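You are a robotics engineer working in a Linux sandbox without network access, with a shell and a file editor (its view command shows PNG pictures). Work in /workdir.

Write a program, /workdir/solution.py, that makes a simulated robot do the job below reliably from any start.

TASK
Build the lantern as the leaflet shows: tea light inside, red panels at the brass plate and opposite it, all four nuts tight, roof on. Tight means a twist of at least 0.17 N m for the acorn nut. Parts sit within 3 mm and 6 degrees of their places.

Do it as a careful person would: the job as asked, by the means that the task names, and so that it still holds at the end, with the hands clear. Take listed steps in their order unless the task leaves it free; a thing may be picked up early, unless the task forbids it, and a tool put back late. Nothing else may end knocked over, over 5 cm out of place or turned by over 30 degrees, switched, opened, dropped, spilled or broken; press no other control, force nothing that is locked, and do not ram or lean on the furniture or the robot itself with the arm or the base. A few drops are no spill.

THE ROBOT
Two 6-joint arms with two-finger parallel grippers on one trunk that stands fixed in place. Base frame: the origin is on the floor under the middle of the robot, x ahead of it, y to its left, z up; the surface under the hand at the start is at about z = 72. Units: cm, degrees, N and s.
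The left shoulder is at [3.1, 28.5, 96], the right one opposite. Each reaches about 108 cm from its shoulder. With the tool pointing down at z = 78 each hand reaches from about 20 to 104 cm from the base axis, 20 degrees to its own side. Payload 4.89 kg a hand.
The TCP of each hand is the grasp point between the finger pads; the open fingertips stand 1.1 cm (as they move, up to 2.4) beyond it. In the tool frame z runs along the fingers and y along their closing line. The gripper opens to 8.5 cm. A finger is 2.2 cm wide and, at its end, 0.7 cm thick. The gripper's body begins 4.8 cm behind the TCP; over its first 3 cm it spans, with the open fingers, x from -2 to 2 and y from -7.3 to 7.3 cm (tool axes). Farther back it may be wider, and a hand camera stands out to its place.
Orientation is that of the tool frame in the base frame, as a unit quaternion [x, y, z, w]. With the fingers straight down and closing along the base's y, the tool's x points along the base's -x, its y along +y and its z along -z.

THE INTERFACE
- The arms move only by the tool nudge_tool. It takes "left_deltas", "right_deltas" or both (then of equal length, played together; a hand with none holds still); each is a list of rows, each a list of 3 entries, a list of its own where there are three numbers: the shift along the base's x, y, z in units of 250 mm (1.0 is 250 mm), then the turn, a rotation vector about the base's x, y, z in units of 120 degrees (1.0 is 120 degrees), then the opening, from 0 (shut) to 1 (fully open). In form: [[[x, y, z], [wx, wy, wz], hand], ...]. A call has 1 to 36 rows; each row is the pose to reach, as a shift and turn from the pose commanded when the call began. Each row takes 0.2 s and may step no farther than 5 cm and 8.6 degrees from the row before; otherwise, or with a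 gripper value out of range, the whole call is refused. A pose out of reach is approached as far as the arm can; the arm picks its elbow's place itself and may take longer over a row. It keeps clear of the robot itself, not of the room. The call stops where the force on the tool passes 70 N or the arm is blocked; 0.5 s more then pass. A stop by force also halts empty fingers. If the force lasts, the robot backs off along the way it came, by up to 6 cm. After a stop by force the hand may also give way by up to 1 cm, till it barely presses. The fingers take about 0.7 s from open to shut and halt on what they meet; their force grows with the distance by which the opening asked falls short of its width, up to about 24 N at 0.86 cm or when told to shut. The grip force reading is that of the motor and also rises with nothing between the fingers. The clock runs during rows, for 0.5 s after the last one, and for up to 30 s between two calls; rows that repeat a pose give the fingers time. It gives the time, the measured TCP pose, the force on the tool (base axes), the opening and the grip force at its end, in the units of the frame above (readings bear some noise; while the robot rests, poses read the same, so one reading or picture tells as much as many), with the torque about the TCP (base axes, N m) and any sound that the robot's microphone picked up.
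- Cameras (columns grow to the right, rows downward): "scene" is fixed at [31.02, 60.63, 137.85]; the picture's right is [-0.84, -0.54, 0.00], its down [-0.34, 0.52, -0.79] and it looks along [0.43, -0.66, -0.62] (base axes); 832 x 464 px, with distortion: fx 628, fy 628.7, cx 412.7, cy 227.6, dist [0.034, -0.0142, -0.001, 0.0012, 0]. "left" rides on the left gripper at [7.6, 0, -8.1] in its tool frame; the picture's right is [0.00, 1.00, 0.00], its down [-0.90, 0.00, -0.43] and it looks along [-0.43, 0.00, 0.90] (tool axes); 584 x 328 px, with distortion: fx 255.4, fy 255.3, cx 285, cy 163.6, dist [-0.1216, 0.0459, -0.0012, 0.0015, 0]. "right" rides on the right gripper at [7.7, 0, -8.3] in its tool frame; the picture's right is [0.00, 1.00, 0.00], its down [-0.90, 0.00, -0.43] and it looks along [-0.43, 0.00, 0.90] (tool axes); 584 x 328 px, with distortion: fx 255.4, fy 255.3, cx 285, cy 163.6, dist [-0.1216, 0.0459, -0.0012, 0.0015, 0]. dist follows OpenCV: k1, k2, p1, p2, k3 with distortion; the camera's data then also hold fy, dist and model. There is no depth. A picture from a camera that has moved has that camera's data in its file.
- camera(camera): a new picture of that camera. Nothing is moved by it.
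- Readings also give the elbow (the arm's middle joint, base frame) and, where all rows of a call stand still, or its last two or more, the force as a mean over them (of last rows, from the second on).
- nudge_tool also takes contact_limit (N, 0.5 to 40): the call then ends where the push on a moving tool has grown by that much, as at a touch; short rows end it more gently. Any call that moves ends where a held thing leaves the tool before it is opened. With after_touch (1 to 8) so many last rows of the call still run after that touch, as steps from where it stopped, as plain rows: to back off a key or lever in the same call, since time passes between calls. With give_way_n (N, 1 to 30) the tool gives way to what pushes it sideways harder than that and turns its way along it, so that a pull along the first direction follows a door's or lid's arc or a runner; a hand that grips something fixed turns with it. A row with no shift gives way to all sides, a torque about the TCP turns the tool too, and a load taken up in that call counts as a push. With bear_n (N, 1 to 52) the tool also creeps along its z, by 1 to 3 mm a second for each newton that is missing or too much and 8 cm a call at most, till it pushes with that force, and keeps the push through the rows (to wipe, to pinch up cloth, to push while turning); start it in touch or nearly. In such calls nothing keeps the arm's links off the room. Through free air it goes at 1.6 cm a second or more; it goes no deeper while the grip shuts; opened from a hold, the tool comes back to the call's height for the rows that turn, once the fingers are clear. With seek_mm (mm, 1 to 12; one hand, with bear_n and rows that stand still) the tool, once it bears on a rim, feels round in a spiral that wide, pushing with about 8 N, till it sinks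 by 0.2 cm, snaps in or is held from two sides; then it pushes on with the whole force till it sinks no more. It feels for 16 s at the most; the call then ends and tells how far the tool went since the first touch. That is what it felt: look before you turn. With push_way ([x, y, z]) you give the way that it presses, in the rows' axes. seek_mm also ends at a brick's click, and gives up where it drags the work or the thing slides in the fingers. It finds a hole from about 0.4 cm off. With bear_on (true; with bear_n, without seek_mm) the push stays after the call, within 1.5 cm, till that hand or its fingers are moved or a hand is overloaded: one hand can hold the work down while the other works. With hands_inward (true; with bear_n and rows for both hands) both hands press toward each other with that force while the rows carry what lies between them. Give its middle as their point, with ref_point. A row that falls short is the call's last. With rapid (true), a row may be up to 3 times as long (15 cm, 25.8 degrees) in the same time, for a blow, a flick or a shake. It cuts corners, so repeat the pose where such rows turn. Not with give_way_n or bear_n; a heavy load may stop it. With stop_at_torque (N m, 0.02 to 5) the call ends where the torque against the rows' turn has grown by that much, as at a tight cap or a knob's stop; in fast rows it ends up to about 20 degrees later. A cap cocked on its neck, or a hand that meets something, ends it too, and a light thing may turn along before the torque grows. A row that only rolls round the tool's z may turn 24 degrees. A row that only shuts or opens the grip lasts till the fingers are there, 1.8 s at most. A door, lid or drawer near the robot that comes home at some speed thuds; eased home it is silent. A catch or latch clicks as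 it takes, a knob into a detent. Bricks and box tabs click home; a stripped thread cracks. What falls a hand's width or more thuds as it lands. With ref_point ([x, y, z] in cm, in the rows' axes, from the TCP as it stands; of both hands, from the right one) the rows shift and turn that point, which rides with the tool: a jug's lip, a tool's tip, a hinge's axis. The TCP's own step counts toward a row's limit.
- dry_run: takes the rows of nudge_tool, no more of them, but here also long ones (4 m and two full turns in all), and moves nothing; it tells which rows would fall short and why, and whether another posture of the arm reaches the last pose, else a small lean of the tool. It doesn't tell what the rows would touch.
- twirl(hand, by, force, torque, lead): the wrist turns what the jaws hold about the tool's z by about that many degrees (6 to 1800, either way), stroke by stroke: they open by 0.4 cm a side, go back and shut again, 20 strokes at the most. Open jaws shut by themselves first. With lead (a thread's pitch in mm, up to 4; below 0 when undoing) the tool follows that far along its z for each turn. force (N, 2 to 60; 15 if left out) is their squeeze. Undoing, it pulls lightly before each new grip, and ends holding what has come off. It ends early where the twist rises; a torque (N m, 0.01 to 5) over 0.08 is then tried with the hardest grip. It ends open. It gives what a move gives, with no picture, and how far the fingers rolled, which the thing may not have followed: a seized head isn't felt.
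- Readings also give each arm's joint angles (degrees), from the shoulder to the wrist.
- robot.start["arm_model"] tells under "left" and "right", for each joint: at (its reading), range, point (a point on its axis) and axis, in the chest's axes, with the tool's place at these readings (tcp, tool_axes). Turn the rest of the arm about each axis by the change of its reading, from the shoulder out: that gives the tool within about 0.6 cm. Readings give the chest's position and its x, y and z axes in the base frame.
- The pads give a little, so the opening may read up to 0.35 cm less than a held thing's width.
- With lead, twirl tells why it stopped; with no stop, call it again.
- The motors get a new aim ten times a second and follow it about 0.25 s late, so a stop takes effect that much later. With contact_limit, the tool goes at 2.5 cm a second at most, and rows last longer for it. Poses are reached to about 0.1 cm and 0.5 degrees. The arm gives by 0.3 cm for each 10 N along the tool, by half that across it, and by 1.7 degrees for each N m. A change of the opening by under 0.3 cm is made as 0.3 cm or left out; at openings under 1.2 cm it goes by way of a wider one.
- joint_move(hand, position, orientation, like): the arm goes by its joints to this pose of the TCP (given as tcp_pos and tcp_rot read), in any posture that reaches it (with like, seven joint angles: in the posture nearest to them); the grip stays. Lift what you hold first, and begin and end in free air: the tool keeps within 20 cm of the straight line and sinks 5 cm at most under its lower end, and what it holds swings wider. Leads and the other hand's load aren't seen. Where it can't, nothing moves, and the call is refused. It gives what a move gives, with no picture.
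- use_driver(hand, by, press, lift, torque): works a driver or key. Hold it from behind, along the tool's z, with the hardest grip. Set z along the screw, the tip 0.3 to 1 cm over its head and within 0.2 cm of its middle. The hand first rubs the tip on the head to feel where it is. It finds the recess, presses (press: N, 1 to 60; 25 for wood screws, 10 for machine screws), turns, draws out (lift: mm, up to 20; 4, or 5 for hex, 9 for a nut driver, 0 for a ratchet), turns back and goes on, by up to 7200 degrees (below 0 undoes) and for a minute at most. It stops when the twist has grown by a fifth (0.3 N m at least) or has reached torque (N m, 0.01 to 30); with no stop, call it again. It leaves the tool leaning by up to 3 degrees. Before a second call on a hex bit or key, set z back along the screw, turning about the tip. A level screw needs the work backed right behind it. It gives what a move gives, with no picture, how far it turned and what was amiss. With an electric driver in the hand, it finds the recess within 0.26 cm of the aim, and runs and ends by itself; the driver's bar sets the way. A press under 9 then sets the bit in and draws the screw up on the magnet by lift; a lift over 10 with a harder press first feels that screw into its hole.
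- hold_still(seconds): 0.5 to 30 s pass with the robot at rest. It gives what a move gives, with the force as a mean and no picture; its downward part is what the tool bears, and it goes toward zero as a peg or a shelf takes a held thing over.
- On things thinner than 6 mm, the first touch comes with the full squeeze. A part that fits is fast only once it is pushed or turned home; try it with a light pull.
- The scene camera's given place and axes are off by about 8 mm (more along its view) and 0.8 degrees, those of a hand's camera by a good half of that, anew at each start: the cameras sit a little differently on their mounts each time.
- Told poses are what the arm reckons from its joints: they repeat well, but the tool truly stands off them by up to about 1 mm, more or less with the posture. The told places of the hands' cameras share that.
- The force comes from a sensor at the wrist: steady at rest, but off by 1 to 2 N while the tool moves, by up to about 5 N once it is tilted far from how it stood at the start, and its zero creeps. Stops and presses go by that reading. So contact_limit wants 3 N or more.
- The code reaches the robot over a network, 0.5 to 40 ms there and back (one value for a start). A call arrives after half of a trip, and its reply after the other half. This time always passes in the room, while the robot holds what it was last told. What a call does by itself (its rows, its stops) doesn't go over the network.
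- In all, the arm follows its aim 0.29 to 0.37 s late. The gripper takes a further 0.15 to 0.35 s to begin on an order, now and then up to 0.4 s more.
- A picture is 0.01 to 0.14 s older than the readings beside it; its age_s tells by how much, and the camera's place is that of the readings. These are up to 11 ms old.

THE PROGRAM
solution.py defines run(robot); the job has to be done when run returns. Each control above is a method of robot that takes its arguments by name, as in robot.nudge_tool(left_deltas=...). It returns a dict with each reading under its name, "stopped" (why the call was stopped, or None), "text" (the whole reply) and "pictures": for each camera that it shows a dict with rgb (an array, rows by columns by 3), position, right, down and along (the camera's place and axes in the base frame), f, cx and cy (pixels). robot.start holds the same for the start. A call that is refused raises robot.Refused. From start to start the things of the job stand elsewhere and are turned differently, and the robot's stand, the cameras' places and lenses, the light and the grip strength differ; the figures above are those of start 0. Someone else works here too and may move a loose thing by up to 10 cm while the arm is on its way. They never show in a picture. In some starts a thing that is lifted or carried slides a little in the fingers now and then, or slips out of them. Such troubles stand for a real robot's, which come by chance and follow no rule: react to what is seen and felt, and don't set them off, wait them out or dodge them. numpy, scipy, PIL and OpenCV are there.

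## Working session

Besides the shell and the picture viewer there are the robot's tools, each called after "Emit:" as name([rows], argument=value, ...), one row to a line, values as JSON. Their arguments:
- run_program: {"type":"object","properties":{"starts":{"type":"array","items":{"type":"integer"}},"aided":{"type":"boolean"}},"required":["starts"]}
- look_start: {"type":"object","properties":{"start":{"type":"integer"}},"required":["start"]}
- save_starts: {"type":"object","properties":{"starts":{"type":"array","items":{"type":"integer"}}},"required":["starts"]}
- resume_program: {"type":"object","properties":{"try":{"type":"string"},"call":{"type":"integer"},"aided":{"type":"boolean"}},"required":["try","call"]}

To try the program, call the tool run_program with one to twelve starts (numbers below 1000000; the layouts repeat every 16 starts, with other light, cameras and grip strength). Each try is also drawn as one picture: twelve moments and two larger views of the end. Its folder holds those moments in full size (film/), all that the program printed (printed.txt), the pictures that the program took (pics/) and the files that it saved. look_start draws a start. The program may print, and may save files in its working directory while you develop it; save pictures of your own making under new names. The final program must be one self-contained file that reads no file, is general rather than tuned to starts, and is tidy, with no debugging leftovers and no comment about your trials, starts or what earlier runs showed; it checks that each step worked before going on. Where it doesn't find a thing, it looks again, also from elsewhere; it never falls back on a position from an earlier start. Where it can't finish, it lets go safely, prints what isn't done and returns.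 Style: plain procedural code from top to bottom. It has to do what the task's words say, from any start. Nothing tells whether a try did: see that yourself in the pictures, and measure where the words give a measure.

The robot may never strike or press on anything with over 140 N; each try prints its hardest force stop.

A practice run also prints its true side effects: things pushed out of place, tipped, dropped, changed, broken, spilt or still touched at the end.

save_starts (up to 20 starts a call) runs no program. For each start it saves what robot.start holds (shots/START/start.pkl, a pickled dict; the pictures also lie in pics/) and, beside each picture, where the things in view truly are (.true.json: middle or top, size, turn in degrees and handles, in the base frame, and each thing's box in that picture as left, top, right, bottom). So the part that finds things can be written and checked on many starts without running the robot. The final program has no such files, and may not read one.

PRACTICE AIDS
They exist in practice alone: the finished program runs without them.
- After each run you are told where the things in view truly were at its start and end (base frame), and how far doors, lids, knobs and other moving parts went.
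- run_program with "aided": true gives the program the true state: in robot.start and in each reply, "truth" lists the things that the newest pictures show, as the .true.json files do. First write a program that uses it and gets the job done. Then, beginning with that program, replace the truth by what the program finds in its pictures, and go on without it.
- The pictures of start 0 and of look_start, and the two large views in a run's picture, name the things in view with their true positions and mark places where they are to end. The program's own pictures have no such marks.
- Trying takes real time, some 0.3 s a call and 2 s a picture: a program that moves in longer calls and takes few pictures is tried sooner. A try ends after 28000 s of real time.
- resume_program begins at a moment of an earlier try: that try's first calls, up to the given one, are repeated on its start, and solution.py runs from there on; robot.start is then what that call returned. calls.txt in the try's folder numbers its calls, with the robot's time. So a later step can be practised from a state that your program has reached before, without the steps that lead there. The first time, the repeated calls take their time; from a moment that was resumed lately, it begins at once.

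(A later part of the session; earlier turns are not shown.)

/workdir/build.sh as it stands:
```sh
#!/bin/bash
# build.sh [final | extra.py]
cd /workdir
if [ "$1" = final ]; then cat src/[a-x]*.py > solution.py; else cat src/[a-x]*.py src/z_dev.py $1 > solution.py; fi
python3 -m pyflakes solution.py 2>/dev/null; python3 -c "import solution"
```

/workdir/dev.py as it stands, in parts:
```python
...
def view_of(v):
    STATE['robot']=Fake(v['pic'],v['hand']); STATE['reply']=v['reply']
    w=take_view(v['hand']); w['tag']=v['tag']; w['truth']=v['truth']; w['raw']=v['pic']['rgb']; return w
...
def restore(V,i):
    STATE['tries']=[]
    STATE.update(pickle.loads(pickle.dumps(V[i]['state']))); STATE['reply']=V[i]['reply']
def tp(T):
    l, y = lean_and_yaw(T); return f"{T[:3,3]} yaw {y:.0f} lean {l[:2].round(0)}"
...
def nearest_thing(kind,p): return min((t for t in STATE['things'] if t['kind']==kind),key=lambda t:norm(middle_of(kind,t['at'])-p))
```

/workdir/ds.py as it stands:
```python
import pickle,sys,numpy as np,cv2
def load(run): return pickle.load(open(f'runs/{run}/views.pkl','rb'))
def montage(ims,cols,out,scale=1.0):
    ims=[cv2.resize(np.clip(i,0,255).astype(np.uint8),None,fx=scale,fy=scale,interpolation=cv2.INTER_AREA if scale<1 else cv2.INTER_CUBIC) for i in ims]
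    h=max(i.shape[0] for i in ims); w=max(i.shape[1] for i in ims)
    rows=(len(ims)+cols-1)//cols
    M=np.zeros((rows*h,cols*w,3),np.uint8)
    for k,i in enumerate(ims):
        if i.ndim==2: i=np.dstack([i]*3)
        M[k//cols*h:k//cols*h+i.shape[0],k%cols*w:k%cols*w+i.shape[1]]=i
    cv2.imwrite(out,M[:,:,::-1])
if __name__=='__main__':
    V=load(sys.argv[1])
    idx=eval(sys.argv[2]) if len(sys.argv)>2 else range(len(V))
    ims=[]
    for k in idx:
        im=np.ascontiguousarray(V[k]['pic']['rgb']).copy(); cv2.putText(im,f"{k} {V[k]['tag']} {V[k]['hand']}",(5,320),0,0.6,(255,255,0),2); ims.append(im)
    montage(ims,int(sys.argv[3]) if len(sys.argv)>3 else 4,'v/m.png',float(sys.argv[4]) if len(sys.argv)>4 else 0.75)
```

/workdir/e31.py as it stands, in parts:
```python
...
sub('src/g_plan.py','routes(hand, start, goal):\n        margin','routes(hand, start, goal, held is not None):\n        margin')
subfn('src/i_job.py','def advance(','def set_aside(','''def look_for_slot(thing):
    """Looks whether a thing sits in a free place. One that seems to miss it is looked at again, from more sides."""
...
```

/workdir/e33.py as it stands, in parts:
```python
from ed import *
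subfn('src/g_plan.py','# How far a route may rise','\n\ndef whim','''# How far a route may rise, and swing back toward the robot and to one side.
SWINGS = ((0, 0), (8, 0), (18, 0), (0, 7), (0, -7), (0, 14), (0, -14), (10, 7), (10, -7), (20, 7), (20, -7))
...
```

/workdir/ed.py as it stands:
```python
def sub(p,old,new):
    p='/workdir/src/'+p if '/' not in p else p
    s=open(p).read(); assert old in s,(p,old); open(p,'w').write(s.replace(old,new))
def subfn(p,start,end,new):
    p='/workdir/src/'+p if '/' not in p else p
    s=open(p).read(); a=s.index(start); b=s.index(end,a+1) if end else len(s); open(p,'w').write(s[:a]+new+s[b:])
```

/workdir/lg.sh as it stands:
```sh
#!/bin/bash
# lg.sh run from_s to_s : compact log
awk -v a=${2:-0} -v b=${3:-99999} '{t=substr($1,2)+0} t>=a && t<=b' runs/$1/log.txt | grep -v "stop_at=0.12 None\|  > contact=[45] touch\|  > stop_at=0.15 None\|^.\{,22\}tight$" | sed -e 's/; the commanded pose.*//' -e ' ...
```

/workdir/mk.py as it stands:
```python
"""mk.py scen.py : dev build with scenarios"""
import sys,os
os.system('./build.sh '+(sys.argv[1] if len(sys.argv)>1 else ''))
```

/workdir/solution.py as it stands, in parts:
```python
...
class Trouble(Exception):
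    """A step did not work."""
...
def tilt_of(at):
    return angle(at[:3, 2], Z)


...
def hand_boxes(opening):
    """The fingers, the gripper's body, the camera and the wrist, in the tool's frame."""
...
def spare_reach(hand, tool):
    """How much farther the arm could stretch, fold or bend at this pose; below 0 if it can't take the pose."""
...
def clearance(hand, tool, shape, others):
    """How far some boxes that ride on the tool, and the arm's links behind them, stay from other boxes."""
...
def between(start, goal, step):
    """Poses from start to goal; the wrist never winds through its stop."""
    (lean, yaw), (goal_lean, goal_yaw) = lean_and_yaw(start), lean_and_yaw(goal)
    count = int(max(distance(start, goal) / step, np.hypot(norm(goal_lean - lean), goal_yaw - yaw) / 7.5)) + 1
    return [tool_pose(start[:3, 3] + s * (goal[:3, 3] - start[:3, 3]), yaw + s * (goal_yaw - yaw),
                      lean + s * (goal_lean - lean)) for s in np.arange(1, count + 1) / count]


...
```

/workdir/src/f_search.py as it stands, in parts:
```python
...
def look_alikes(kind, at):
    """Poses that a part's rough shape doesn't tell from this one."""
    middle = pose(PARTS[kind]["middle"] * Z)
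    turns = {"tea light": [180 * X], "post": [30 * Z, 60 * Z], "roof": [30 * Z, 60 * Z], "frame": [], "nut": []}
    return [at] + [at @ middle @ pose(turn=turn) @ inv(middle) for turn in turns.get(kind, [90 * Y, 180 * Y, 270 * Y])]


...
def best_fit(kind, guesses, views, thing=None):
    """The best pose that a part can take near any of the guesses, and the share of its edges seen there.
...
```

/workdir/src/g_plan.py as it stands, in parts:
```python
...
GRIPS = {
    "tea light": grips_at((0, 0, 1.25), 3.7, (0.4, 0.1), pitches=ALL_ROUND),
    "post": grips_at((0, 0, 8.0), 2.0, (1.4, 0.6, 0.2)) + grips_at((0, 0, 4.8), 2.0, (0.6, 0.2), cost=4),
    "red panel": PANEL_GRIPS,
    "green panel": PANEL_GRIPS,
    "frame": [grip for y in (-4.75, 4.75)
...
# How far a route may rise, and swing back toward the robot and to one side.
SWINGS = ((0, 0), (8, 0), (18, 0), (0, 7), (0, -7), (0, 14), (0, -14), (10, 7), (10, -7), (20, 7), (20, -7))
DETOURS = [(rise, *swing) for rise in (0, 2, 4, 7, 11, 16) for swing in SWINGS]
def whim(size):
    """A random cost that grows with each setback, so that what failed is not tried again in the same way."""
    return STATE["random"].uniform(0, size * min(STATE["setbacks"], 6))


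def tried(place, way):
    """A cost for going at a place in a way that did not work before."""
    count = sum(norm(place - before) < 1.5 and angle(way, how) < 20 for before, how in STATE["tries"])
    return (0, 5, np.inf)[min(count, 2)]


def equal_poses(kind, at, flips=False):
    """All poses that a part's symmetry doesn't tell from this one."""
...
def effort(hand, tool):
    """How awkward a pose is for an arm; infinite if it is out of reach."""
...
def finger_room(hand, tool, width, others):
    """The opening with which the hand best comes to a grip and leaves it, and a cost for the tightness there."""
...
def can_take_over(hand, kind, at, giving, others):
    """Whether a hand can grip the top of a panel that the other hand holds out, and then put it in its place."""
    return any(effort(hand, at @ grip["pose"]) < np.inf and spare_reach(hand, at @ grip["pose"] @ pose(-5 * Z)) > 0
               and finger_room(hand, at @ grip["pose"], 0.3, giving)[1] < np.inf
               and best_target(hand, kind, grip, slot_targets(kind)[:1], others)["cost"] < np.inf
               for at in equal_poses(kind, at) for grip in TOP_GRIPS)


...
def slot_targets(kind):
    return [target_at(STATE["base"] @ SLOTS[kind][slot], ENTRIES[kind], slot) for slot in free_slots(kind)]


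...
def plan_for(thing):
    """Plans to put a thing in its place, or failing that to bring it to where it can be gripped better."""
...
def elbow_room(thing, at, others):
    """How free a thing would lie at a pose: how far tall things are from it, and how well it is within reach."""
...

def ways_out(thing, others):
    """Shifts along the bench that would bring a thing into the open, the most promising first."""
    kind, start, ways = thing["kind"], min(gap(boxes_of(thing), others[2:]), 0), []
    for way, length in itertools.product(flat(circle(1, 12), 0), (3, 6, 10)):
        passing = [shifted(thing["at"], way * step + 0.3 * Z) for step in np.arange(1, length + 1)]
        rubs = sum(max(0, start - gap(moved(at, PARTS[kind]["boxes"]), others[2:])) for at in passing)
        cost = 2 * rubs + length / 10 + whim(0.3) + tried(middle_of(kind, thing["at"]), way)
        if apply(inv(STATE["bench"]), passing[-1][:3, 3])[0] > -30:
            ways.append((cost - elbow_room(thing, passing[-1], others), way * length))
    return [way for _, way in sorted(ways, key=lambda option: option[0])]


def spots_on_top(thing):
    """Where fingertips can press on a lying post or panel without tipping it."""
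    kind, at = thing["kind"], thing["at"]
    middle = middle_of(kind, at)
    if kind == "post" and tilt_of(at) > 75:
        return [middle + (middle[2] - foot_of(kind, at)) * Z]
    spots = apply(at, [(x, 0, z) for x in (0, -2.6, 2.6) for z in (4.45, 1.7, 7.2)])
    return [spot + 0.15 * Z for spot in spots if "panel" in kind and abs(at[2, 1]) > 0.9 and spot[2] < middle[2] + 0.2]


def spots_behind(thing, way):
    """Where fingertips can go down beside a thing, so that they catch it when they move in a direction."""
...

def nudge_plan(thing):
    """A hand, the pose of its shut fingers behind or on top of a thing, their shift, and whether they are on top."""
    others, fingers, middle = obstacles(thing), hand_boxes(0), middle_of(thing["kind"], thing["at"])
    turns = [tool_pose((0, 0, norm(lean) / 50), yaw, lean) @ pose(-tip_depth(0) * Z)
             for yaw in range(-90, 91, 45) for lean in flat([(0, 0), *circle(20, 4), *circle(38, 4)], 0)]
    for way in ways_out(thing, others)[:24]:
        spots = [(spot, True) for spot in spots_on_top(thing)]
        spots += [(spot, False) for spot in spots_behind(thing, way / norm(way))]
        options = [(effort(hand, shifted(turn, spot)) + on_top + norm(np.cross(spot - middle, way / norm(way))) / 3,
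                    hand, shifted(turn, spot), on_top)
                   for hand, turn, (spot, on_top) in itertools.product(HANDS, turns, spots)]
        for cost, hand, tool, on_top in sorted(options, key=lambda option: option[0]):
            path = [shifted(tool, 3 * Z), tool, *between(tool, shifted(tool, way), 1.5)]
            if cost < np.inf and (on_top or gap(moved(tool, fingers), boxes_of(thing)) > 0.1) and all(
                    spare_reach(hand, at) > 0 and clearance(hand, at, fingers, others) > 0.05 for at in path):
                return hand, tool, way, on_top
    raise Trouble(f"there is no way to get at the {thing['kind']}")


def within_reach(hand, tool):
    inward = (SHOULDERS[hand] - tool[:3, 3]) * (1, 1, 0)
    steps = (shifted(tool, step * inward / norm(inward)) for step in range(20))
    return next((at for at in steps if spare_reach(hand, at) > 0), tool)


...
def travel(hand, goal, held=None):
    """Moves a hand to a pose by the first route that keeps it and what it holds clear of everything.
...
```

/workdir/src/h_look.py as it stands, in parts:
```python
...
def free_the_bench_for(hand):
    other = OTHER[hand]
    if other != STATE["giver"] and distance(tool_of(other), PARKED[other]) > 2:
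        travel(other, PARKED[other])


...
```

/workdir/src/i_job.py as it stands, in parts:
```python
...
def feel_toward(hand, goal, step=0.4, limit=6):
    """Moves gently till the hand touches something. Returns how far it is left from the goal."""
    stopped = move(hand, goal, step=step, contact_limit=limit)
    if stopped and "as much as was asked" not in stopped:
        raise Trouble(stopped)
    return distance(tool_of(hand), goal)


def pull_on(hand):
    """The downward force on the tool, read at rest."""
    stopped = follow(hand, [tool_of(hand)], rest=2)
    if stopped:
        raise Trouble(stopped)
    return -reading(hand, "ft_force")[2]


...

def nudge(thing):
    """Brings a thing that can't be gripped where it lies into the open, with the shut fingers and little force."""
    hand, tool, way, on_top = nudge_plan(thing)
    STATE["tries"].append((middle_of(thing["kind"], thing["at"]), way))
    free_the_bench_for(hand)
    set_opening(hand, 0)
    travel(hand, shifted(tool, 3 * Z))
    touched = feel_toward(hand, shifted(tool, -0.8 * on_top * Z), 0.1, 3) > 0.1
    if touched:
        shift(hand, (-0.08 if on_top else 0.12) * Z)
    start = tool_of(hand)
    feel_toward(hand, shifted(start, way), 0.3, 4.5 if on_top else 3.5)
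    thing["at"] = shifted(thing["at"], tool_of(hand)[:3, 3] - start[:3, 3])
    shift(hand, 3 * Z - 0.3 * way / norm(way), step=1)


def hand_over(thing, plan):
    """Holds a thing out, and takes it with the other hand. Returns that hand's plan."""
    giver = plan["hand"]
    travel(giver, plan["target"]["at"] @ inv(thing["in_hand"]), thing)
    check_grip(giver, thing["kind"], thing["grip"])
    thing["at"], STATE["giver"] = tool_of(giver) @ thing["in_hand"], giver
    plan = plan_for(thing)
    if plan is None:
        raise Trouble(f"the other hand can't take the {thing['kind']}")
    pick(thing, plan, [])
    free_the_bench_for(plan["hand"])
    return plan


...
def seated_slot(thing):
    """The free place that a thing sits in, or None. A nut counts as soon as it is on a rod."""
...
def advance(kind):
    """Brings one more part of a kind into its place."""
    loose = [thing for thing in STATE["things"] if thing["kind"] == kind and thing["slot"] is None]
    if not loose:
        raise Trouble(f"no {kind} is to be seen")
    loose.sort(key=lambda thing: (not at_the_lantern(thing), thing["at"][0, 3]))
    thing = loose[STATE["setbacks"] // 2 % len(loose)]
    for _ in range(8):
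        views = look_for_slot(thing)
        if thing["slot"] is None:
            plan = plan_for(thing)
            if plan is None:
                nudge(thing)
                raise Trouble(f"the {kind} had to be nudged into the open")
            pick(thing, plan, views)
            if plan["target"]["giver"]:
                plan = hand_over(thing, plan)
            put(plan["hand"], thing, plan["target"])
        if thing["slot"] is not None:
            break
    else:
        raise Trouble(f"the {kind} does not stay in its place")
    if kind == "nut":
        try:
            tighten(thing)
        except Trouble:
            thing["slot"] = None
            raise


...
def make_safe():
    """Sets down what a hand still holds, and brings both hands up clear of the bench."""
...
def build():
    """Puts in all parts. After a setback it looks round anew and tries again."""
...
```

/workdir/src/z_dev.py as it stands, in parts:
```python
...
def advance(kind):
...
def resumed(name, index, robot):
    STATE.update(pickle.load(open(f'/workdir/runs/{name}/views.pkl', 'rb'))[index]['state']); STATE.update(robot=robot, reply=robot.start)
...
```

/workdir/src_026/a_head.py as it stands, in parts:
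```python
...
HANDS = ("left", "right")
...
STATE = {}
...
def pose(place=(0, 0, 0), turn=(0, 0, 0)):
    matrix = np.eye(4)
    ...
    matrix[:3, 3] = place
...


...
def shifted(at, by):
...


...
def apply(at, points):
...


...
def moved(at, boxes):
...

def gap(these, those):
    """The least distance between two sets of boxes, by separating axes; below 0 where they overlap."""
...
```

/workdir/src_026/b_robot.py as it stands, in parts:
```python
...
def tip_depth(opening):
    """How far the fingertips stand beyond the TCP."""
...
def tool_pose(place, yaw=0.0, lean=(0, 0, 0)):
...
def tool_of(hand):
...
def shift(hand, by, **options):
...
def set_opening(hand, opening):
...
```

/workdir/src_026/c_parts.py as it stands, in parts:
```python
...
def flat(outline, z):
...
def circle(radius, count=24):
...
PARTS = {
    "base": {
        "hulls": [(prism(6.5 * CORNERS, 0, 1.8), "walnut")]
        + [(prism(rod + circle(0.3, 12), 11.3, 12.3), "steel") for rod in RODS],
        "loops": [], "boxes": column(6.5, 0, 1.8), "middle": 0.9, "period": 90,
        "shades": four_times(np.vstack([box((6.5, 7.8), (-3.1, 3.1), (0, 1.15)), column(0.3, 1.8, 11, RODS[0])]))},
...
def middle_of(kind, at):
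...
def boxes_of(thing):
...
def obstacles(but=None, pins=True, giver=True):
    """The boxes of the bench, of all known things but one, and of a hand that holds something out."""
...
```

```bash
cd /workdir && ./lg.sh 029_start119 380 1300 200 | head -90; cat t35.py; cat dev.py | head -70
```

```text
[388s c191 v56] picked o 2.0 grip 24.0
[393s c194 v57] lined [85.82 6.81 92.51] tilt 0 err [0.12 -0.09 0.11] true tilt 0 | moved in hand [0.04 0 0.06] bq 0.76
[422s c205 v59] inspected post left q 0.69 [85.8 6.86 78.89] tilt 0 err [0 -0.04 -0.01] true tilt 0 slot 3
[430s c209 v61] inspected red panel left q 0.90 [74.12 38.19 77.34] tilt 0 err [0.12 -0.11 0.04] true tilt 0 slot None
[430s c209 v61] plan 0.3s left cost 5.6 w 0.3 o 2.7/2.7 [74.12 38.19 81.67] yaw 90 -> slot 0 [76.24 11.68 83.47] yaw 90
[448s c220 v62] picked o 0.28 grip 18.8
[454s c223 v63] lined [76.22 11.74 90.89] tilt 0 err [0.02 -0.06 0.29] true tilt 0 | moved in hand [0.02 0.02 0.24] bq 0.75
[487s c235 v65] inspected red panel left q 0.88 [76.31 11.63 79.13] tilt 0 err [0.11 -0.07 0.03] true tilt 0 slot 0
[494s c239 v67] inspected red panel left q 0.84 [86.14 38.18 77.34] tilt 0 err [0.14 -0.12 0.04] true tilt 0 slot None
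[494s c239 v67] plan 0.4s left cost 5.6 w 0.3 o 2.7/2.7 [86.14 38.18 81.67] yaw 90 -> slot 1 [85.84 11.65 83.47] yaw 90
[512s c250 v68] picked o 0.28 grip 19.2
[516s c251 v68] DEV DROP red panel from [85.94 14.61 92.6]
[519s c253 v68] TROUBLE dev drop
[556s c277 v78] survey 28s missing [] frame [87.9 -15.3 74.5] t0; roof [68.3 -14.6 74.1] t16; green panel [80.1 38.2 77.3] t0; green panel [91.9 38.1 77.3] t0; nut [82.5 -4.6 74.1] t0; nut [80. -0.8 7
[595s c282 v80] inspected red panel left q 0.99 [95.09 6.3 73.04] tilt 90 err [0.09 -0.1 0.04] true tilt 90 slot None
[595s c282 v80] NO PLAN
[595s c282 v80] nudge left [93.3 11.09 75.81] yaw -45 lean [-38. 0] [0 10. 0] True 0.4s
[613s c285 v80] > contact=3 touch [93.3 11.05 75.7] yaw -45 lean [-38. 0] F [0.6 0.9 -0.2] T [-0.24 0.12 -0.09] o 0.0
[622s c288 v80] TROUBLE the red panel had to be nudged into the open
[666s c315 v90] survey 29s missing [] frame [87.9 -15.3 74.5] t0; roof [68.3 -14.6 74.1] t16; green panel [80.1 38.2 77.3] t0; green panel [91.9 38.1 77.3] t0; nut [63.1 0.2 73.2] t0; nut [80. -0.7 74
[706s c320 v92] inspected post left q 0.63 [85.83 16.5 78.88] tilt 0 err [0.03 -0.1 -0.02] true tilt 0 slot 0
[715s c324 v94] inspected post left q 0.79 [85.8 6.85 78.89] tilt 0 err [0 -0.05 -0.01] true tilt 0 slot 3
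[722s c328 v96] inspected post left q 0.51 [76.28 16.47 78.89] tilt 0 err [0.08 -0.03 -0.01] true tilt 0 slot 1
[731s c332 v98] inspected post left q 0.51 [76.23 6.88 78.89] tilt 0 err [0.03 -0.02 -0.01] true tilt 0 slot 2
[737s c336 v100] inspected red panel left q 0.99 [95.02 6.34 73.03] tilt 90 err [0.02 -0.06 0.03] true tilt 90 slot None
[737s c336 v100] NO PLAN
[737s c336 v100] nudge left [93.23 10.48 75.8] yaw -45 lean [-20. 0] [-1.5 2.6 0] True 0.3s
[754s c339 v100] > contact=3 touch [93.21 10.52 75.76] yaw -45 lean [-20. 0] F [1.9 2. 0.5] T [-0.32 0.26 -0.13] o 0.0
[759s c342 v100] TROUBLE the red panel had to be nudged into the open
[802s c369 v110] survey 23s missing [] frame [87.9 -15.2 74.5] t0; roof [68.3 -14.6 74.2] t16; red panel [95. 6.4 73.1] t90; green panel [80.1 38.2 77.3] t0; green panel [91.9 38.1 77.3] t0; nut [80. 
[840s c374 v112] inspected red panel left q 0.97 [95.01 6.36 73.04] tilt 90 err [0.01 -0.14 0.04] true tilt 90 slot None
[840s c374 v112] NO PLAN
[840s c374 v112] nudge left [97.97 11.43 75.64] yaw 0 lean [0 -20.] [-2.6 -1.5 0] False 0.3s
[860s c378 v112] > contact=3.5 touch [96.2 10.36 75.75] yaw 0 lean [0 -20.] F [-0.1 0.6 2.2] T [-0.21 0.06 -0.1] o 0.0
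[861s c379 v112] TROUBLE the red panel had to be nudged into the open
[904s c406 v122] survey 24s missing [] frame [87.9 -15.3 74.5] t0; roof [68.3 -14.6 74.1] t16; red panel [94.5 6. 73.1] t90; green panel [80.1 38.2 77.3] t0; green panel [92. 38.1 77.3] t0; nut [80. -
[940s c411 v124] inspected red panel left q 0.99 [94.6 6.03 73.03] tilt 90 err [0 -0.07 0.03] true tilt 90 slot None
[940s c411 v124] NO PLAN
[940s c411 v124] nudge left [93.79 12.23 75.63] yaw 0 lean [0 -20.] [0 -3. 0] False 0.3s
[960s c416 v124] TROUBLE the red panel had to be nudged into the open
[1003s c443 v134] survey 22s missing [] frame [87.9 -15.3 74.5] t0; roof [68.3 -14.6 74.2] t16; red panel [94.4 4.2 73.1] t90; green panel [80.1 38.2 77.3] t0; green panel [91.9 38.1 77.3] t0; nut [80
[1036s c448 v136] inspected post left q 0.52 [85.81 16.49 78.88] tilt 0 err [0.01 -0.11 -0.02] true tilt 0 slot 0
[1042s c452 v138] inspected post left q 0.75 [85.81 6.86 78.88] tilt 0 err [0.01 -0.04 -0.02] true tilt 0 slot 3
[1054s c457 v140] inspected post left q 0.43 [76.27 16.48 78.88] tilt 0 err [0.07 -0.02 -0.02] true tilt 0 slot 1
[1064s c461 v142] inspected post left q 0.51 [76.22 6.88 78.89] tilt 0 err [0.02 -0.02 -0.01] true tilt 0 slot 2
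[1074s c465 v144] inspected red panel left q 0.96 [94.46 4.19 73.04] tilt 90 err [0.06 -0.11 0.04] true tilt 90 slot None
[1074s c465 v144] NO PLAN
[1074s c465 v144] nudge right [91.96 -2.67 75.64] yaw -0 lean [38. 0] [0 6. 0] False 0.3s
[1108s c472 v144] TROUBLE the red panel had to be nudged into the open
[1154s c500 v154] survey 27s missing [] frame [87.9 -15.2 74.5] t0; roof [68.3 -14.6 74.1] t16; green panel [80.1 38.2 77.3] t0; green panel [92. 38.1 77.4] t2; nut [80. -0.7 74.1] t0; nut [63.1 0.2 7
[1198s c505 v156] inspected red panel left q 0.97 [94.44 4.17 73.03] tilt 90 err [0.04 -0.13 0.03] true tilt 90 slot None
[1198s c505 v156] NO PLAN
[1198s c505 v156] nudge left [92.27 8.08 75.81] yaw 0 lean [-20. 0] [-1.5 2.6 0] True 0.3s
[1217s c508 v156] > contact=3 touch [92.26 8.11 75.58] yaw 0 lean [-20. 0] F [0.7 1.9 1.3] T [-0.24 0.15 -0.03] o 0.0
[1220s c510 v156] > contact=4.5 touch [91.74 9.16 75.53] yaw 0 lean [-20. 0] F [0.1 4. 2.8] T [-0.27 0.17 -0.07] o 0.0
[1221s c511 v156] TROUBLE the red panel had to be nudged into the open
[1264s c538 v166] survey 20s missing [] frame [87.9 -15.2 74.5] t0; roof [68.3 -14.6 74.1] t16; red panel [94.4 4.3 73.1] t90; green panel [80.1 38.2 77.3] t0; green panel [91.9 38.1 77.3] t0; nut [80
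[1264s c538 v166] CRASH Traceback (most recent call last):
[1264s c538 v166] end 2321s real
from dev import *
V=load('029_start121'); i=123; restore(V,i); W=[view_of(V[j]) for j in (i-1,i)]
th=nearest_thing('red panel',np.array([82,4,77])); th['at'],q=best_fit('red panel',look_alikes('red panel',th['at']),W,th)
others=obstacles(th); kind='red panel'
T=list(halfway_targets(th,True))[1]
for hand in HANDS:
  for g in GRIPS[kind]:
    if g['width']<1 and np.allclose(g['point'],(-2.9,0,1.4)) and abs(g['pose'][0,2])>.99 and abs(g['pose'][2,3]-1.4)<.01 and g['pose'][0,2]>0:
        for t in T:
            if t['giver']!=hand: continue
            for at in equal_poses(kind,t['at']):
                tool=at@g['pose']; e=effort(hand,tool)
                print(hand,tp(tool),round(e,1),end=' ')
                if e<np.inf:
                    print(effort(hand,shifted(tool,2.5*Z)),finger_room(hand,tool,.3,others),can_back_off(hand,tool),can_take_over(OTHER[hand],kind,at,moved(tool,hand_boxes(.3)),others))
                    o=OTHER[hand]
                    for a in equal_poses(kind,at):
                        for G in TOP_GRIPS:
                            U=a@G['pose']
                            if effort(o,U)<np.inf: print('     ',tp(U),round(spare_reach(o,U@pose(-5*Z)),1),finger_room(o,U,.3,moved(tool,hand_boxes(.3))),best_target(o,kind,G,slot_targets(kind)[:1],others)['cost'])
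                else: print()
print([ (t['kind'],t['slot']) for t in STATE['things'] if 'panel' in t['kind']])
import os,sys,pickle,time
for f in sorted(os.listdir('/workdir/src')):
    if f.endswith('.py') and f[0]<'y': exec(compile(open('/workdir/src/'+f).read(),f,'exec'))
from ds import load,montage
class Fake:
    def __init__(s,pic,hand): s.p={hand:pic}
    def camera(s,camera): return {'pictures':s.p}
def view_of(v):
    STATE['robot']=Fake(v['pic'],v['hand']); STATE['reply']=v['reply']
    w=take_view(v['hand']); w['tag']=v['tag']; w['truth']=v['truth']; w['raw']=v['pic']['rgb']; return w
STATE['mount_error']={h:np.eye(4) for h in HANDS}; STATE['giver']=None
np.set_printoptions(precision=2,suppress=True,linewidth=170)
def base_of(V):
    F=np.array([t for v in V for t in v['truth'] if 'frame' in t['name']][0]['centre']); B=F-[7,-27,0]; B[2]=72.9; return pose(B)
def overlay(view,items,zoom=3,half=None,blockers=NO_BOXES,edges=False,centre=None):
    kind,at=items[0]
    c=project(view,apply(at,[PARTS[kind]['middle']*Z]) if centre is None else np.array([centre]))[0]
    if half is None: half=int(np.abs(project(view,apply(at,np.vstack([h for h,_ in PARTS[kind]['hulls']])))-c).max()+12)
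    M=np.array([[zoom,0,(half-c[0])*zoom],[0,zoom,(half-c[1])*zoom]])
    im=cv2.warpAffine(np.ascontiguousarray(view['raw']),M,(int(2*half*zoom),)*2,flags=cv2.INTER_CUBIC)
    for kind,at in items:
        P,O,C=edge_points(view,kind,at,blockers)
        if not len(P): continue
        px=project(view,apply(at,P))
        for p in px@M[:,:2].T+M[:,2]: cv2.circle(im,tuple(np.round(p*8).astype(int)),8,(0,255,255),-1,cv2.LINE_AA,3)
        if edges:
            o,cl=find_edges(view,px,O,C,3)
            for p,w in zip((px+o[:,None]*O)@M[:,:2].T+M[:,2],cl):
                if w>.15: cv2.circle(im,tuple(np.round(p*8).astype(int)),8,(255,0,255),-1,cv2.LINE_AA,3)
    return im
def plane_view(view,at,xr,yr,ppc=20,grid=1,raw=True):
    """picture of plane z=0 of pose at; columns = x, rows = -y"""
    xs=np.arange(xr[0]*ppc,xr[1]*ppc+1)/ppc; ys=np.arange(yr[1]*ppc,yr[0]*ppc-1,-1)/ppc
    G=np.stack([*np.meshgrid(xs,ys),np.zeros((len(ys),len(xs)))],-1)
    px=project(view,apply(at,G.reshape(-1,3))).reshape(*G.shape[:2],2).astype(np.float32)
    im=cv2.remap(np.ascontiguousarray(view['raw']),px,None,cv2.INTER_CUBIC)
    if grid:
        o=im.copy()
        for x in np.arange(np.ceil(xr[0]/grid)*grid,xr[1]+.01,grid):
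            c=int(round((x-xr[0])*ppc)); cv2.line(o,(c,0),(c,len(ys)),(0,255,255),1); cv2.putText(im,f'{x:g}',(c-4,10),0,.33,(255,255,255),1)
        for y in np.arange(np.ceil(yr[0]/grid)*grid,yr[1]+.01,grid):
            r=int(round((yr[1]-y)*ppc)); cv2.line(o,(0,r),(len(xs),r),(0,255,255),1); cv2.putText(im,f'{y:g}',(0,r+3),0,.33,(255,255,255),1)
        im=cv2.addWeighted(im,.75,o,.25,0)
    return im
def views_of(s,run='016'):
    V=load(f'{run}_start{s}'); C=pickle.load(open('cal.pkl','rb'))
    for h in HANDS: STATE['mount_error'][h]=C[s,h]
    return [view_of(v) for v in V],base_of(V)
def crop(view,p,size,out=200):
    c=project(view,np.array([p],float))[0]; d=apply(inv(camera_of(view)),p)[2]
    half=size/2*255/d; z=out/2/half
    return cv2.warpAffine(np.ascontiguousarray(view['raw']),np.array([[z,0,(half-c[0])*z],[0,z,(half-c[1])*z]]),(out,out),flags=cv2.INTER_CUBIC)
def things_of(W):
    T=[]
    for w in W:
        for t in w['truth']:
            if 'centre' in t and not any(t['name']==u['name'] and norm(np.subtract(t['centre'],u['centre']))<.5 for u in T): T.append(t)
    return T
def best_views(W,p,n):
    ok=[w for w in W if in_sight(w,np.array([p],float)+1.3*np.vstack([np.eye(3),-np.eye(3)]),NO_BOXES).all()]
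    return sorted(ok,key=lambda w:norm(camera_of(w)[:3,3]-p))[:n]
KIND={'acorn nut':('nut',1.2),'electric tea light':('tea light',1.85),'grooved post':('post',4.8),'star panel':('red panel',4.45),'tree panel':('green panel',4.45),'lantern roof':('roof',2.5),'top frame':('frame',.4),'lantern base':('base',6.15)}
def true_pose(t): return pose(t['centre'],t['yaw']*Z)@pose(-KIND[t['name']][1]*Z)
def set_pine(W,B):
    STATE['pine']={}
    for h in HANDS:
        P=apply(B,[[x,y,0] for x in np.arange(-10.5,14,1) for y in (-10,10)])
        w=[w for w in W if w['hand']==h][0]; STATE['pine'][h]=np.median(sample(w['rgb'],project(w,P)[None])[0],axis=0)
CLEATS=np.vstack([moved(spin(t),box((6.5,7.8),(-3.1,3.1),(0,1.15))) for t in (0,90,180,270)]+[column(.3,1.8,11,r) for r in RODS])
def restore(V,i):
```

```bash
cd /workdir && cp -r src src_029 && cat > ap1.py <<'EOF'
from ed import *
sub('g_plan.py', '''SWINGS = ((0, 0), (8, 0), (18, 0), (0, 7), (0, -7), (0, 14), (0, -14), (10, 7), (10, -7), (20, 7), (20, -7))''',
'''SWINGS = ((0, 0), (5, 0), (-5, 0), (9, 0), (18, 0),
          *((back, side * aside) for back, aside in ((0, 7), (5, 5), (0, 14), (10, 7), (20, 7)) for side in (1, -1)))''')
sub('g_plan.py', 'slot_targets(kind)[:1], others)', 'slot_targets(kind), others)')
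sub('i_job.py', '''    thing = loose[STATE["setbacks"] // 2 % len(loose)]
''', '''    thing = next((thing for thing in loose if seated_slot(thing) is not None), loose[STATE["setbacks"] // 2 % len(loose)])
''')
subfn('g_plan.py', 'def ways_out', 'def spots_on_top', '''def can_grip(kind, at, others):
    tools = ((hand, at @ grip["pose"], grip["width"])
             for grip in GRIPS[kind] for at in equal_poses(kind, at, True) for hand in HANDS)
    return any(effort(hand, tool) < np.inf and finger_room(hand, tool, width, others)[1] < np.inf
               for hand, tool, width in tools)


def ways_out(thing, others):
    """Shifts along the bench that would bring a thing into the open, the most promising first."""
    kind, start, ways = thing["kind"], min(gap(boxes_of(thing), others[2:]), 0), []
    for way, length in itertools.product(flat(circle(1, 12), 0), (3, 6, 10)):
        passing = [shifted(thing["at"], way * step + 0.3 * Z) for step in np.arange(1, length + 1)]
        rubs = sum(max(0, start - gap(moved(at, PARTS[kind]["boxes"]), others[2:])) for at in passing)
        cost = 2 * rubs + length / 10 + whim(0.3) + tried(middle_of(kind, thing["at"]), way)
        if "panel" in kind and rubs < 1 and can_grip(kind, shifted(thing["at"], way * length), others):
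            cost -= 3
        if apply(inv(STATE["bench"]), passing[-1][:3, 3])[0] > -30:
            ways.append((cost - elbow_room(thing, passing[-1], others), way * length))
    return [way for _, way in sorted(ways, key=lambda option: option[0])]


''')
sub('g_plan.py', '''    turns = [tool_pose((0, 0, norm(lean) / 50), yaw, lean) @ pose(-tip_depth(0) * Z)
             for yaw in range(-90, 91, 45) for lean in flat([(0, 0), *circle(20, 4), *circle(38, 4)], 0)]
''', '''    turns = [tool_pose((0, 0, 0), yaw, lean)
             for yaw in range(-90, 91, 45) for lean in flat([(0, 0), *circle(20, 8), *circle(38, 8)], 0)]
    turns = [shifted(turn, np.abs(turn[2, :2]) @ (1.1, 0.7) * Z) @ pose(-tip_depth(0) * Z) for turn in turns]
''')
subfn('i_job.py', 'def nudge(thing)', 'def hand_over', '''def press_down(hand, depth, force):
    """Goes down in small steps, at most so deep, till the tool bears on something. Returns whether it does."""
    zero = pull_on(hand)
    for _ in range(round(depth / 0.1)):
        shift(hand, -0.1 * Z)
        if zero - pull_on(hand) > force:
            return True
    return False


def nudge(thing):
    """Brings a thing that can't be gripped where it lies into the open, with the shut fingers and little force."""
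    hand, tool, way, on_top = nudge_plan(thing)
    STATE["tries"].append((middle_of(thing["kind"], thing["at"]), way))
    free_the_bench_for(hand)
    set_opening(hand, 0)
    travel(hand, shifted(tool, 3 * Z))
    if feel_toward(hand, shifted(tool, 0.5 * Z), 0.2, 4) < 0.2:
        if on_top:
            press_down(hand, 1.3, 2.5)
        elif press_down(hand, 0.6, 1):
            shift(hand, 0.12 * Z)
        start = tool_of(hand)
        feel_toward(hand, shifted(start, way), 0.3, 5 if on_top else 4)
        thing["at"] = shifted(thing["at"], tool_of(hand)[:3, 3] - start[:3, 3])
    shift(hand, 3 * Z - 0.3 * way / norm(way), step=1)


''')
EOF
python3 ap1.py && awk 'length>120{print FILENAME": "FNR}' src/[a-x]*.py; cat > t36.py <<'EOF'
from dev import *
V=load('029_start119'); i=79; restore(V,i); W=[view_of(V[j]) for j in (i-1,i)]
th=nearest_thing('red panel',np.array([95,6,73])); th['at'],q=best_fit('red panel',look_alikes('red panel',th['at']),W,th)
print(th['at'],q)
others=obstacles(th)
t=time.time()
for way,length in itertools.product(flat(circle(1,12),0),(3,6,10)):
    at=shifted(th['at'],way*length)
    g=gap(moved(shifted(at,.3*Z),PARTS['red panel']['boxes']),others[2:])
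    if g>-.3: print((way*length).round(1),round(g,1),can_grip('red panel',at,others))
print(time.time()-t); t=time.time()
print(ways_out(th,others)[:6]); h,T,w,o=nudge_plan(th); print(h,tp(T),w,o,time.time()-t)
EOF
python3 t36.py; grep -n "resumed\|dev_run" *.py | head
```

```text
src/i_job.py: 329
[[-0.31 -0.   -0.95 99.32]
 [-0.95  0.    0.31  4.9 ]
 [ 0.    1.   -0.   73.04]
 [ 0.    0.    0.    1.  ]] 0.9851655482000055
e32.py:6:sub(f,"def resumed(","""_advance, _tighten = advance, tighten
e32.py:19:def resumed(""")
extra.py:2:def dev_run(robot):
s3.py:1:def dev_run(robot):
s3.py:4:    resumed(name, vi, robot); STATE['held'] = None
solution.py:1701:def resumed(name, index, robot):
solution.py:1706:    try: (globals().get('dev_run') or _run)(Spy(robot))Traceback (most recent call last):
  File "/workdir/t36.py", line 10, in <module>
    if g>-.3: print((way*length).round(1),round(g,1),can_grip('red panel',at,others))
                                                     ~~~~~~~~^^^^^^^^^^^^^^^^^^^^^^^
  File "g_plan.py", line 222, in can_grip
  File "g_plan.py", line 223, in <genexpr>
  File "g_plan.py", line 221, in <genexpr>
UnboundLocalError: cannot access local variable 'at' where it is not associated with a value
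```

```bash
cd /workdir && python3 - <<'EOF'
from ed import *
sub('g_plan.py','''    tools = ((hand, at @ grip["pose"], grip["width"])
             for grip in GRIPS[kind] for at in equal_poses(kind, at, True) for hand in HANDS)
    return any(effort(hand, tool) < np.inf and finger_room(hand, tool, width, others)[1] < np.inf
               for hand, tool, width in tools)
''','''    return any(effort(hand, at @ grip["pose"]) < np.inf
               and finger_room(hand, at @ grip["pose"], grip["width"], others)[1] < np.inf
               for at, grip, hand in itertools.product(equal_poses(kind, at), GRIPS[kind], HANDS))
''')
sub('i_job.py','''    thing = next((thing for thing in loose if seated_slot(thing) is not None), loose[STATE["setbacks"] // 2 % len(loose)])
''','''    seated = [thing for thing in loose if seated_slot(thing) is not None]
    thing = seated[0] if seated else loose[STATE["setbacks"] // 2 % len(loose)]
''')
EOF
python3 t36.py; cat s3.py
```

```text
[[-0.31 -0.   -0.95 99.32]
 [-0.95  0.    0.31  4.9 ]
 [ 0.    1.   -0.   73.04]
 [ 0.    0.    0.    1.  ]] 0.9851655482000055
[0. 3. 0.] 0.2 True
[0. 6. 0.] 0.2 False
[ 0. 10.  0.] 0.2 True
[-1.5  2.6  0. ] 0.1 True
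[-2.6 -1.5  0. ] 0.2 False
[-1.5 -2.6  0. ] -0.3 False
[-0. -3.  0.] -0.3 False
1.0431725978851318
[array([ 0., 10.,  0.]), array([0., 3., 0.]), array([-1.5,  2.6,  0. ]), array([0., 6., 0.]), array([-2.6,  1.5,  0. ]), array([-2.6, -1.5,  0. ])]
left [93.3  11.09 75.84] yaw -45 lean [-38.  -0.] [ 0. 10.  0.] True 3.356797695159912
def dev_run(robot):
    s = int(os.getcwd().split('start')[-1])
    name, vi = {12: ('022_start12', 75), 48: ('022_start48', 102)}[s]
    resumed(name, vi, robot); STATE['held'] = None
    h = min(HANDS, key=lambda h: tool_of(h)[2, 3]); first = tool_of(h); point = first[:3, 3].copy(); STATE['opening'][h] = NUT_OPENING
    robot.camera(camera=h)
    def ny():
        T = [t for t in STATE['reply']['truth'] if t['name'] == 'acorn nut' and t['centre'][2] > 80]
        t = min(T, key=lambda t: norm(t['centre'] - point)); return t['yaw']
    def ty(): return lean_and_yaw(tool_of(h))[1]
    def back():
        set_opening(h, NUT_OPENING); follow(h, arc(point, first, -(120 - ty()), 20)[-2::-1] + [first], rest=1, rapid=True)
    def snd(): return [l for l in STATE['reply']['text'].split('\n') if 'sound' in l.lower() or 'crack' in l.lower()]
    z0 = twist_on(h, point); log('start', tp(first), z0, ny())
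    grip_nut(h); r = follow(h, arc(point, first, -225), stop_at_torque=0.06); log('seat?', ty(), ny())
    for k in range(2):
        back(); z0 = twist_on(h, point); grip_nut(h); out = []
        for t in arc(point, first, -66, 3):
            follow(h, [t]); out.append(f"{ny():.0f}:{100*(reading(h,'ft_torque')[2]-z0):.0f}")
        log('slow', ' '.join(out))
    for step, k in ((2, {}), (7.5, {}), (7.5, {}), (7.5, dict(stop_at_torque=.2)), (7.5, dict(stop_at_torque=.25)), (7.5, dict(stop_at_torque=.3)), (15, dict(rapid=True)), (24, dict(rapid=True)), (24, dict(rapid=True)), (7.5, {})):
        back(); grip_nut(h); t0 = STATE['reply']['time_s']; r = follow(h, arc(point, first, -70 if step < 3 else -150, step), **k)
        log('pass', step, k, 'tool', round(ty()), 'nut', ny(), bool(r), f"{STATE['reply']['time_s']-t0:.1f}s", reading(h, 'ft_torque')[2], snd())
    back(); STATE['reply'] = robot.twirl(hand=h, by=200, torque=0.6, lead=0); log('twirl', ny(), STATE['reply']['stopped'], snd())
```

```bash
cd /workdir && cat > s4.py <<'EOF'
SCEN = {119: dict(skip=('frame', 'nut', 'roof', 'green panel'), stop=1050)}
def dev_run(robot):
    resumed('029_start119', 79, robot); STATE['held'] = None; STATE['setbacks'] = 0
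    try: advance('red panel')
    except Trouble: make_safe()
    build()
EOF
python3 mk.py s4.py; sed -n 280,284p runs/029_start119/calls.txt | cut -c1-150
```

```text
280 593.4 s camera
281 594.9 s nudge_tool
282 594.9 s camera
283 601.8 s nudge_tool
284 604.9 s nudge_tool
```

Emit:
resume_program(try="029_start119", call=282, aided=true)

```text
start 119: the program ran to its end; ended at 1058 s after 206 calls; force stops 0; side effects: none; picture: runs/030_start119/film.png
truly, at the start (base frame, cm): electric tea light middle [72.3, -6.7, 74.7], turned -73.0 degrees; grooved post middle [74.0, 26.8, 77.7], turned -90.0 degrees; grooved post middle [80.0, 26.8, 77.7], turned -90.0 degrees; grooved post middle [86.0, 26.8, 77.7], turned -90.0 degrees; grooved post middle [92.0, 26.8, 77.7], turned -90.0 degrees; star panel middle [74.0, 38.3, 77.3], turned -90.0 degrees; star panel middle [86.0, 38.3, 77.3], turned -90.0 degrees; tree panel middle [80.0, 38.3, 77.3], turned -90.0 degrees; tree panel middle [92.0, 38.3, 77.3], turned -90.0 degrees; top frame middle [88.0, -15.2, 74.5], turned -90.0 degrees; lantern roof middle [68.0, -14.6, 75.2], turned -89.0 degrees; acorn nut middle [63.1, 0.2, 73.2], turned -178.0 degrees; acorn nut middle [80.0, -0.7, 74.1], turned -90.0 degrees; acorn nut middle [82.5, -4.5, 74.1], turned -178.0 degrees; acorn nut middle [94.8, -1.8, 74.1], turned 88.0 degrees; napkin middle [75.4, 60.5, 73.9], its own corners [[67.6, 69.6, 72.5], [68.2, 53.2, 72.5], [82.9, 52.0, 73.6], [82.2, 66.5, 72.5]], 35% lying open
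truly, at the end (base frame, cm): electric tea light middle [81.0, 11.8, 75.9], turned -73.0 degrees; grooved post middle [85.8, 16.6, 78.9], turned -90.0 degrees; grooved post middle [76.2, 16.5, 78.9], turned -91.0 degrees; grooved post middle [76.2, 6.9, 78.9], turned -91.0 degrees; grooved post middle [85.8, 6.9, 78.9], turned -91.0 degrees; star panel middle [76.2, 11.7, 79.1], turned -90.0 degrees; star panel middle [92.1, 9.2, 74.0], turned -99.0 degrees; tree panel middle [80.0, 38.3, 77.3], turned -90.0 degrees; tree panel middle [92.0, 38.3, 77.3], turned -90.0 degrees; top frame middle [88.0, -15.2, 74.5], turned -90.0 degrees; lantern roof middle [68.0, -14.6, 75.2], turned -89.0 degrees; acorn nut middle [63.1, 0.2, 73.2], turned -178.0 degrees; acorn nut middle [80.0, -0.7, 74.1], turned -90.0 degrees; acorn nut middle [82.5, -4.5, 74.1], turned -178.0 degrees; acorn nut middle [94.8, -1.8, 74.1], turned 88.0 degrees; lantern base middle [81.0, 11.8, 79.0], turned -90.0 degrees
Setback: the red panel had to be nudged into the open.
Setback: stopped in row 12 (left hand): the held thing left the tool; the commanded pose is now the measured one.
Setback: the red panel had to be nudged into the open.
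```

```bash
cd /workdir; ./lg.sh 030_start119 0 1300 220; ls runs/030_start119/pics | tail -5
```

```text
[595s c0 v0] scenario {'skip': ('frame', 'nut', 'roof', 'green panel'), 'stop': 1050} /workdir/runs/030_start119
[598s c4 v2] inspected red panel left q 0.99 [95.04 6.3 73.03] tilt 90 err [0.04 -0.1 0.03] true tilt 90 slot None
[598s c4 v2] NO PLAN
[598s c4 v2] nudge left [93.24 11.09 75.83] yaw 45 lean [-38. 0] [0 10. 0] True 1.9s
[642s c28 v2] TROUBLE the red panel had to be nudged into the open
[685s c55 v12] survey 28s missing [] frame [88. -15.3 74.5] t0; roof [68.3 -14.6 74.1] t16; green panel [92. 38.1 77.3] t2; green panel [80.1 38.2 77.1] t1; nut [80. -0.8 74.1] t0; nut [82.5 -4.6 74.1] t0; nut [63.1 0.2 
[725s c60 v14] inspected red panel left q 0.99 [95.07 6.34 73.03] tilt 90 err [0.07 -0.06 0.03] true tilt 90 slot None
[725s c60 v14] NO PLAN
[725s c60 v14] nudge right [97.94 -1.44 75.55] yaw 45 lean [27. -27.] [-1.5 2.6 0] False 1.8s
[770s c79 v14] TROUBLE the red panel had to be nudged into the open
[817s c107 v24] survey 21s missing [] frame [87.9 -15.2 74.5] t0; roof [68.3 -14.6 74.1] t16; red panel [94.8 6.9 73.1] t90; green panel [80.1 38.2 77.3] t0; green panel [91.9 38.1 77.3] t0; nut [80. -0.7 74.1] t0; nut [
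[852s c112 v26] inspected red panel left q 0.98 [94.81 6.88 73.03] tilt 90 err [0.01 -0.12 0.03] true tilt 90 slot None
[852s c112 v26] plan 2.7s left cost 32.3 w 8.3 o 8.5/8.5 [95.72 6.57 74.39] yaw -19 lean [-7. -19.] -> slot None left [60.04 1.64 85.17] yaw 90 lean [-25. 0]
[866s c118 v27] > contact=3 touch [95.86 7.04 74.79] yaw -21 lean [-13. -16.] F [0.4 1.3 0.9] T [-0.07 0.06 -0.08] o 8.53
[869s c120 v27] over edges [95.68 6.33 74.28] yaw -19 lean [-7. -19.] planned [95.77 6.56 74.39] yaw -19 lean [-6. -19.] F [0.8 2.1 0]
[875s c125 v27] picked o 8.25 grip 23.7
[878s c126 v27] > the held thing left the tool [90.01 6.43 96.2] yaw 5 lean [-10. -15.] F [0 1.9 -1.1] T [-0.24 -0.01 -0.1] o 6.8
[878s c126 v27] TROUBLE stopped in row 12 (left hand): the held thing left the tool
[915s c150 v37] survey 22s missing [] frame [87.9 -15.2 74.5] t0; roof [68.3 -14.6 74.1] t16; red panel [91.3 7.2 74.] t76; green panel [80. 38.2 77.3] t0; green panel [91.9 38.1 77.3] t0; nut [82.5 -4.6 74.1] t0; nut [8
[949s c155 v39] inspected post left q 0.70 [85.8 16.49 78.89] tilt 0 err [0 -0.11 -0.01] true tilt 0 slot 0
[959s c159 v41] inspected post left q 0.65 [85.83 6.86 78.89] tilt 0 err [0.03 -0.04 -0.01] true tilt 0 slot 3
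[968s c163 v43] inspected post left q 0.66 [76.24 16.48 78.89] tilt 0 err [0.04 -0.02 -0.01] true tilt 0 slot 1
[982s c169 v45] inspected post left q 0.57 [76.2 6.89 78.89] tilt 0 err [0 -0.01 -0.01] true tilt 0 slot 2
[993s c174 v47] inspected red panel left q 0.85 [91.24 7.07 74.05] tilt 77 err [0.04 -0.03 0.05] true tilt 77 slot None
[1007s c182 v51] inspected red panel left q 0.88 [91.23 7.08 74.] tilt 77 err [0.03 -0.02 0] true tilt 77 slot None
[1007s c182 v51] NO PLAN
[1007s c182 v51] nudge right [87.93 -0.09 76.25] yaw -0 lean [38. 0] [3. 5.2 0] False 1.7s
[1051s c201 v51] TROUBLE the red panel had to be nudged into the open
[1058s c206 v51] CRASH Traceback (most recent call last):
 File "solution.py", line 1729, in run
 try: (globals().get('dev_run') or _run)(Spy(robot))
 ~~~~~~~~~~~~~~~~~~~~~~~~~~~~~~~~~~^^^^^^^^^^^^
 File "solution.py", line 1738, in dev_run
 build()
 ~~~~~^^
 File "solution.py", line 1575, in build
 survey(kind)
 ~~~~~~^^^^^^
 File "solution.py", line 1709, in survey
 if STATE['reply']['time_s'] > DEV['scen'].get('stop', 1e9): raise RuntimeError('dev stop')
 ^^^^^^^^^^^^^^^^^^^^^^^^^^^^^^
RuntimeError: dev stop

[1058s c206 v51] end 1493s real
511_left.png
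513_left.json
513_left.png
515_left.json
515_left.png
```

```bash
cd /workdir && python3 - <<'EOF'
from ed import *
subfn('g_plan.py','def nudge_plan','def within_reach','''def nudge_plan(thing):
    """A hand, the pose of its shut fingers behind or on top of a thing, their shift, and whether they are on top."""
    others, fingers, middle = obstacles(thing), hand_boxes(0), middle_of(thing["kind"], thing["at"])
    turns = [tool_pose((0, 0, 0), yaw, lean)
             for yaw in range(-90, 91, 45) for lean in flat([(0, 0), *circle(20, 8), *circle(38, 8)], 0)]
    turns = [shifted(turn, np.abs(turn[2, :2]) @ (1.1, 0.7) * Z) @ pose(-tip_depth(0) * Z) for turn in turns]
    for way, length in ways_out(thing, others)[:24]:
        spots = [(spot, True) for spot in spots_on_top(thing)] + [(spot, False) for spot in spots_behind(thing, way)]
        options = [(effort(hand, shifted(turn, spot)) + 3 * on_top + norm(np.cross(spot - middle, way)) / 3,
                    hand, shifted(turn, spot), on_top)
                   for hand, turn, (spot, on_top) in itertools.product(HANDS, turns, spots)
                   if not on_top or tilt_of(turn) > 155]
        for cost, hand, tool, on_top in sorted(options, key=lambda option: option[0]):
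            run_up = 0 if on_top else gap(moved(tool, fingers), boxes_of(thing))
            path = [shifted(tool, 3 * Z), tool, *between(tool, shifted(tool, (length + run_up) * way), 1.5)]
            if cost < np.inf and (on_top or run_up > 0.1) and all(
                    spare_reach(hand, at) > 0 and clearance(hand, at, fingers, others) > 0.05 for at in path):
                return hand, tool, (length + run_up) * way, on_top
    raise Trouble(f"there is no way to get at the {thing['kind']}")


''')
sub('g_plan.py','''"""Shifts along the bench that would bring a thing into the open, the most promising first."""''','''"""Directions and lengths of shifts that would bring a thing into the open, the most promising first."""''')
sub('g_plan.py','''others), way * length))
    return [way for _, way in sorted(ways, key=lambda option: option[0])]''','''others), way, length))
    return [option[1:] for option in sorted(ways, key=lambda option: option[0])]''')
EOF
python3 t36.py | tail -2; cat > t37.py <<'EOF'
from dev import *
V=load('030_start119'); i=50; restore(V,i); W=[view_of(V[j]) for j in (i-2,i-1,i)]
th=nearest_thing('red panel',np.array([91,7,74])); th['at'],q=best_fit('red panel',look_alikes('red panel',th['at']),W,th)
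t=time.time(); print(plan_for(th)); h,T,w,o=nudge_plan(th); print(h,tp(T),w,o,time.time()-t)
for k in ('nut','roof','green panel'):
    th=nearest_thing(k,np.array([82,-4,74])); t=time.time()
    try: h,T,w,o=nudge_plan(th); print(k,h,tp(T),w,o,time.time()-t)
    except Trouble as e: print(k,e)
EOF
python3 t37.py; ./build.sh final; awk 'length>120{print FILENAME": "FNR}' solution.py; grep -c DEV solution.py; cp solution.py final_031.py; rm -rf src_031; cp -r src src_031
```

```text
[(array([0., 1., 0.]), 10), (array([0., 1., 0.]), 3), (array([-0.5 ,  0.87,  0.  ]), 3), (array([0., 1., 0.]), 6), (array([-0.87,  0.5 ,  0.  ]), 3), (array([-0.87, -0.5 ,  0.  ]), 3)]
left [93.3  10.44 75.85] yaw -45 lean [-20.  -0.] [ 0. 10.  0.] True 3.3165087699890137
None
right [87.93 -0.07 76.29] yaw -0 lean [38. -0.] [3.46 5.99 0.  ] False 6.0263824462890625
nut right [79.49 -4.56 76.4 ] yaw 0 lean [ 0. -0.] [3.67 0.   0.  ] False 0.18676543235778809
roof right [ 73.32 -17.48  76.41] yaw 0 lean [ 0. -0.] [-2.9   1.68  0.  ] False 0.17088007926940918
green panel left [81.85 38.19 79.65] yaw 0 lean [ 0. -0.] [-3.25  0.    0.  ] False 0.3971092700958252
0
```

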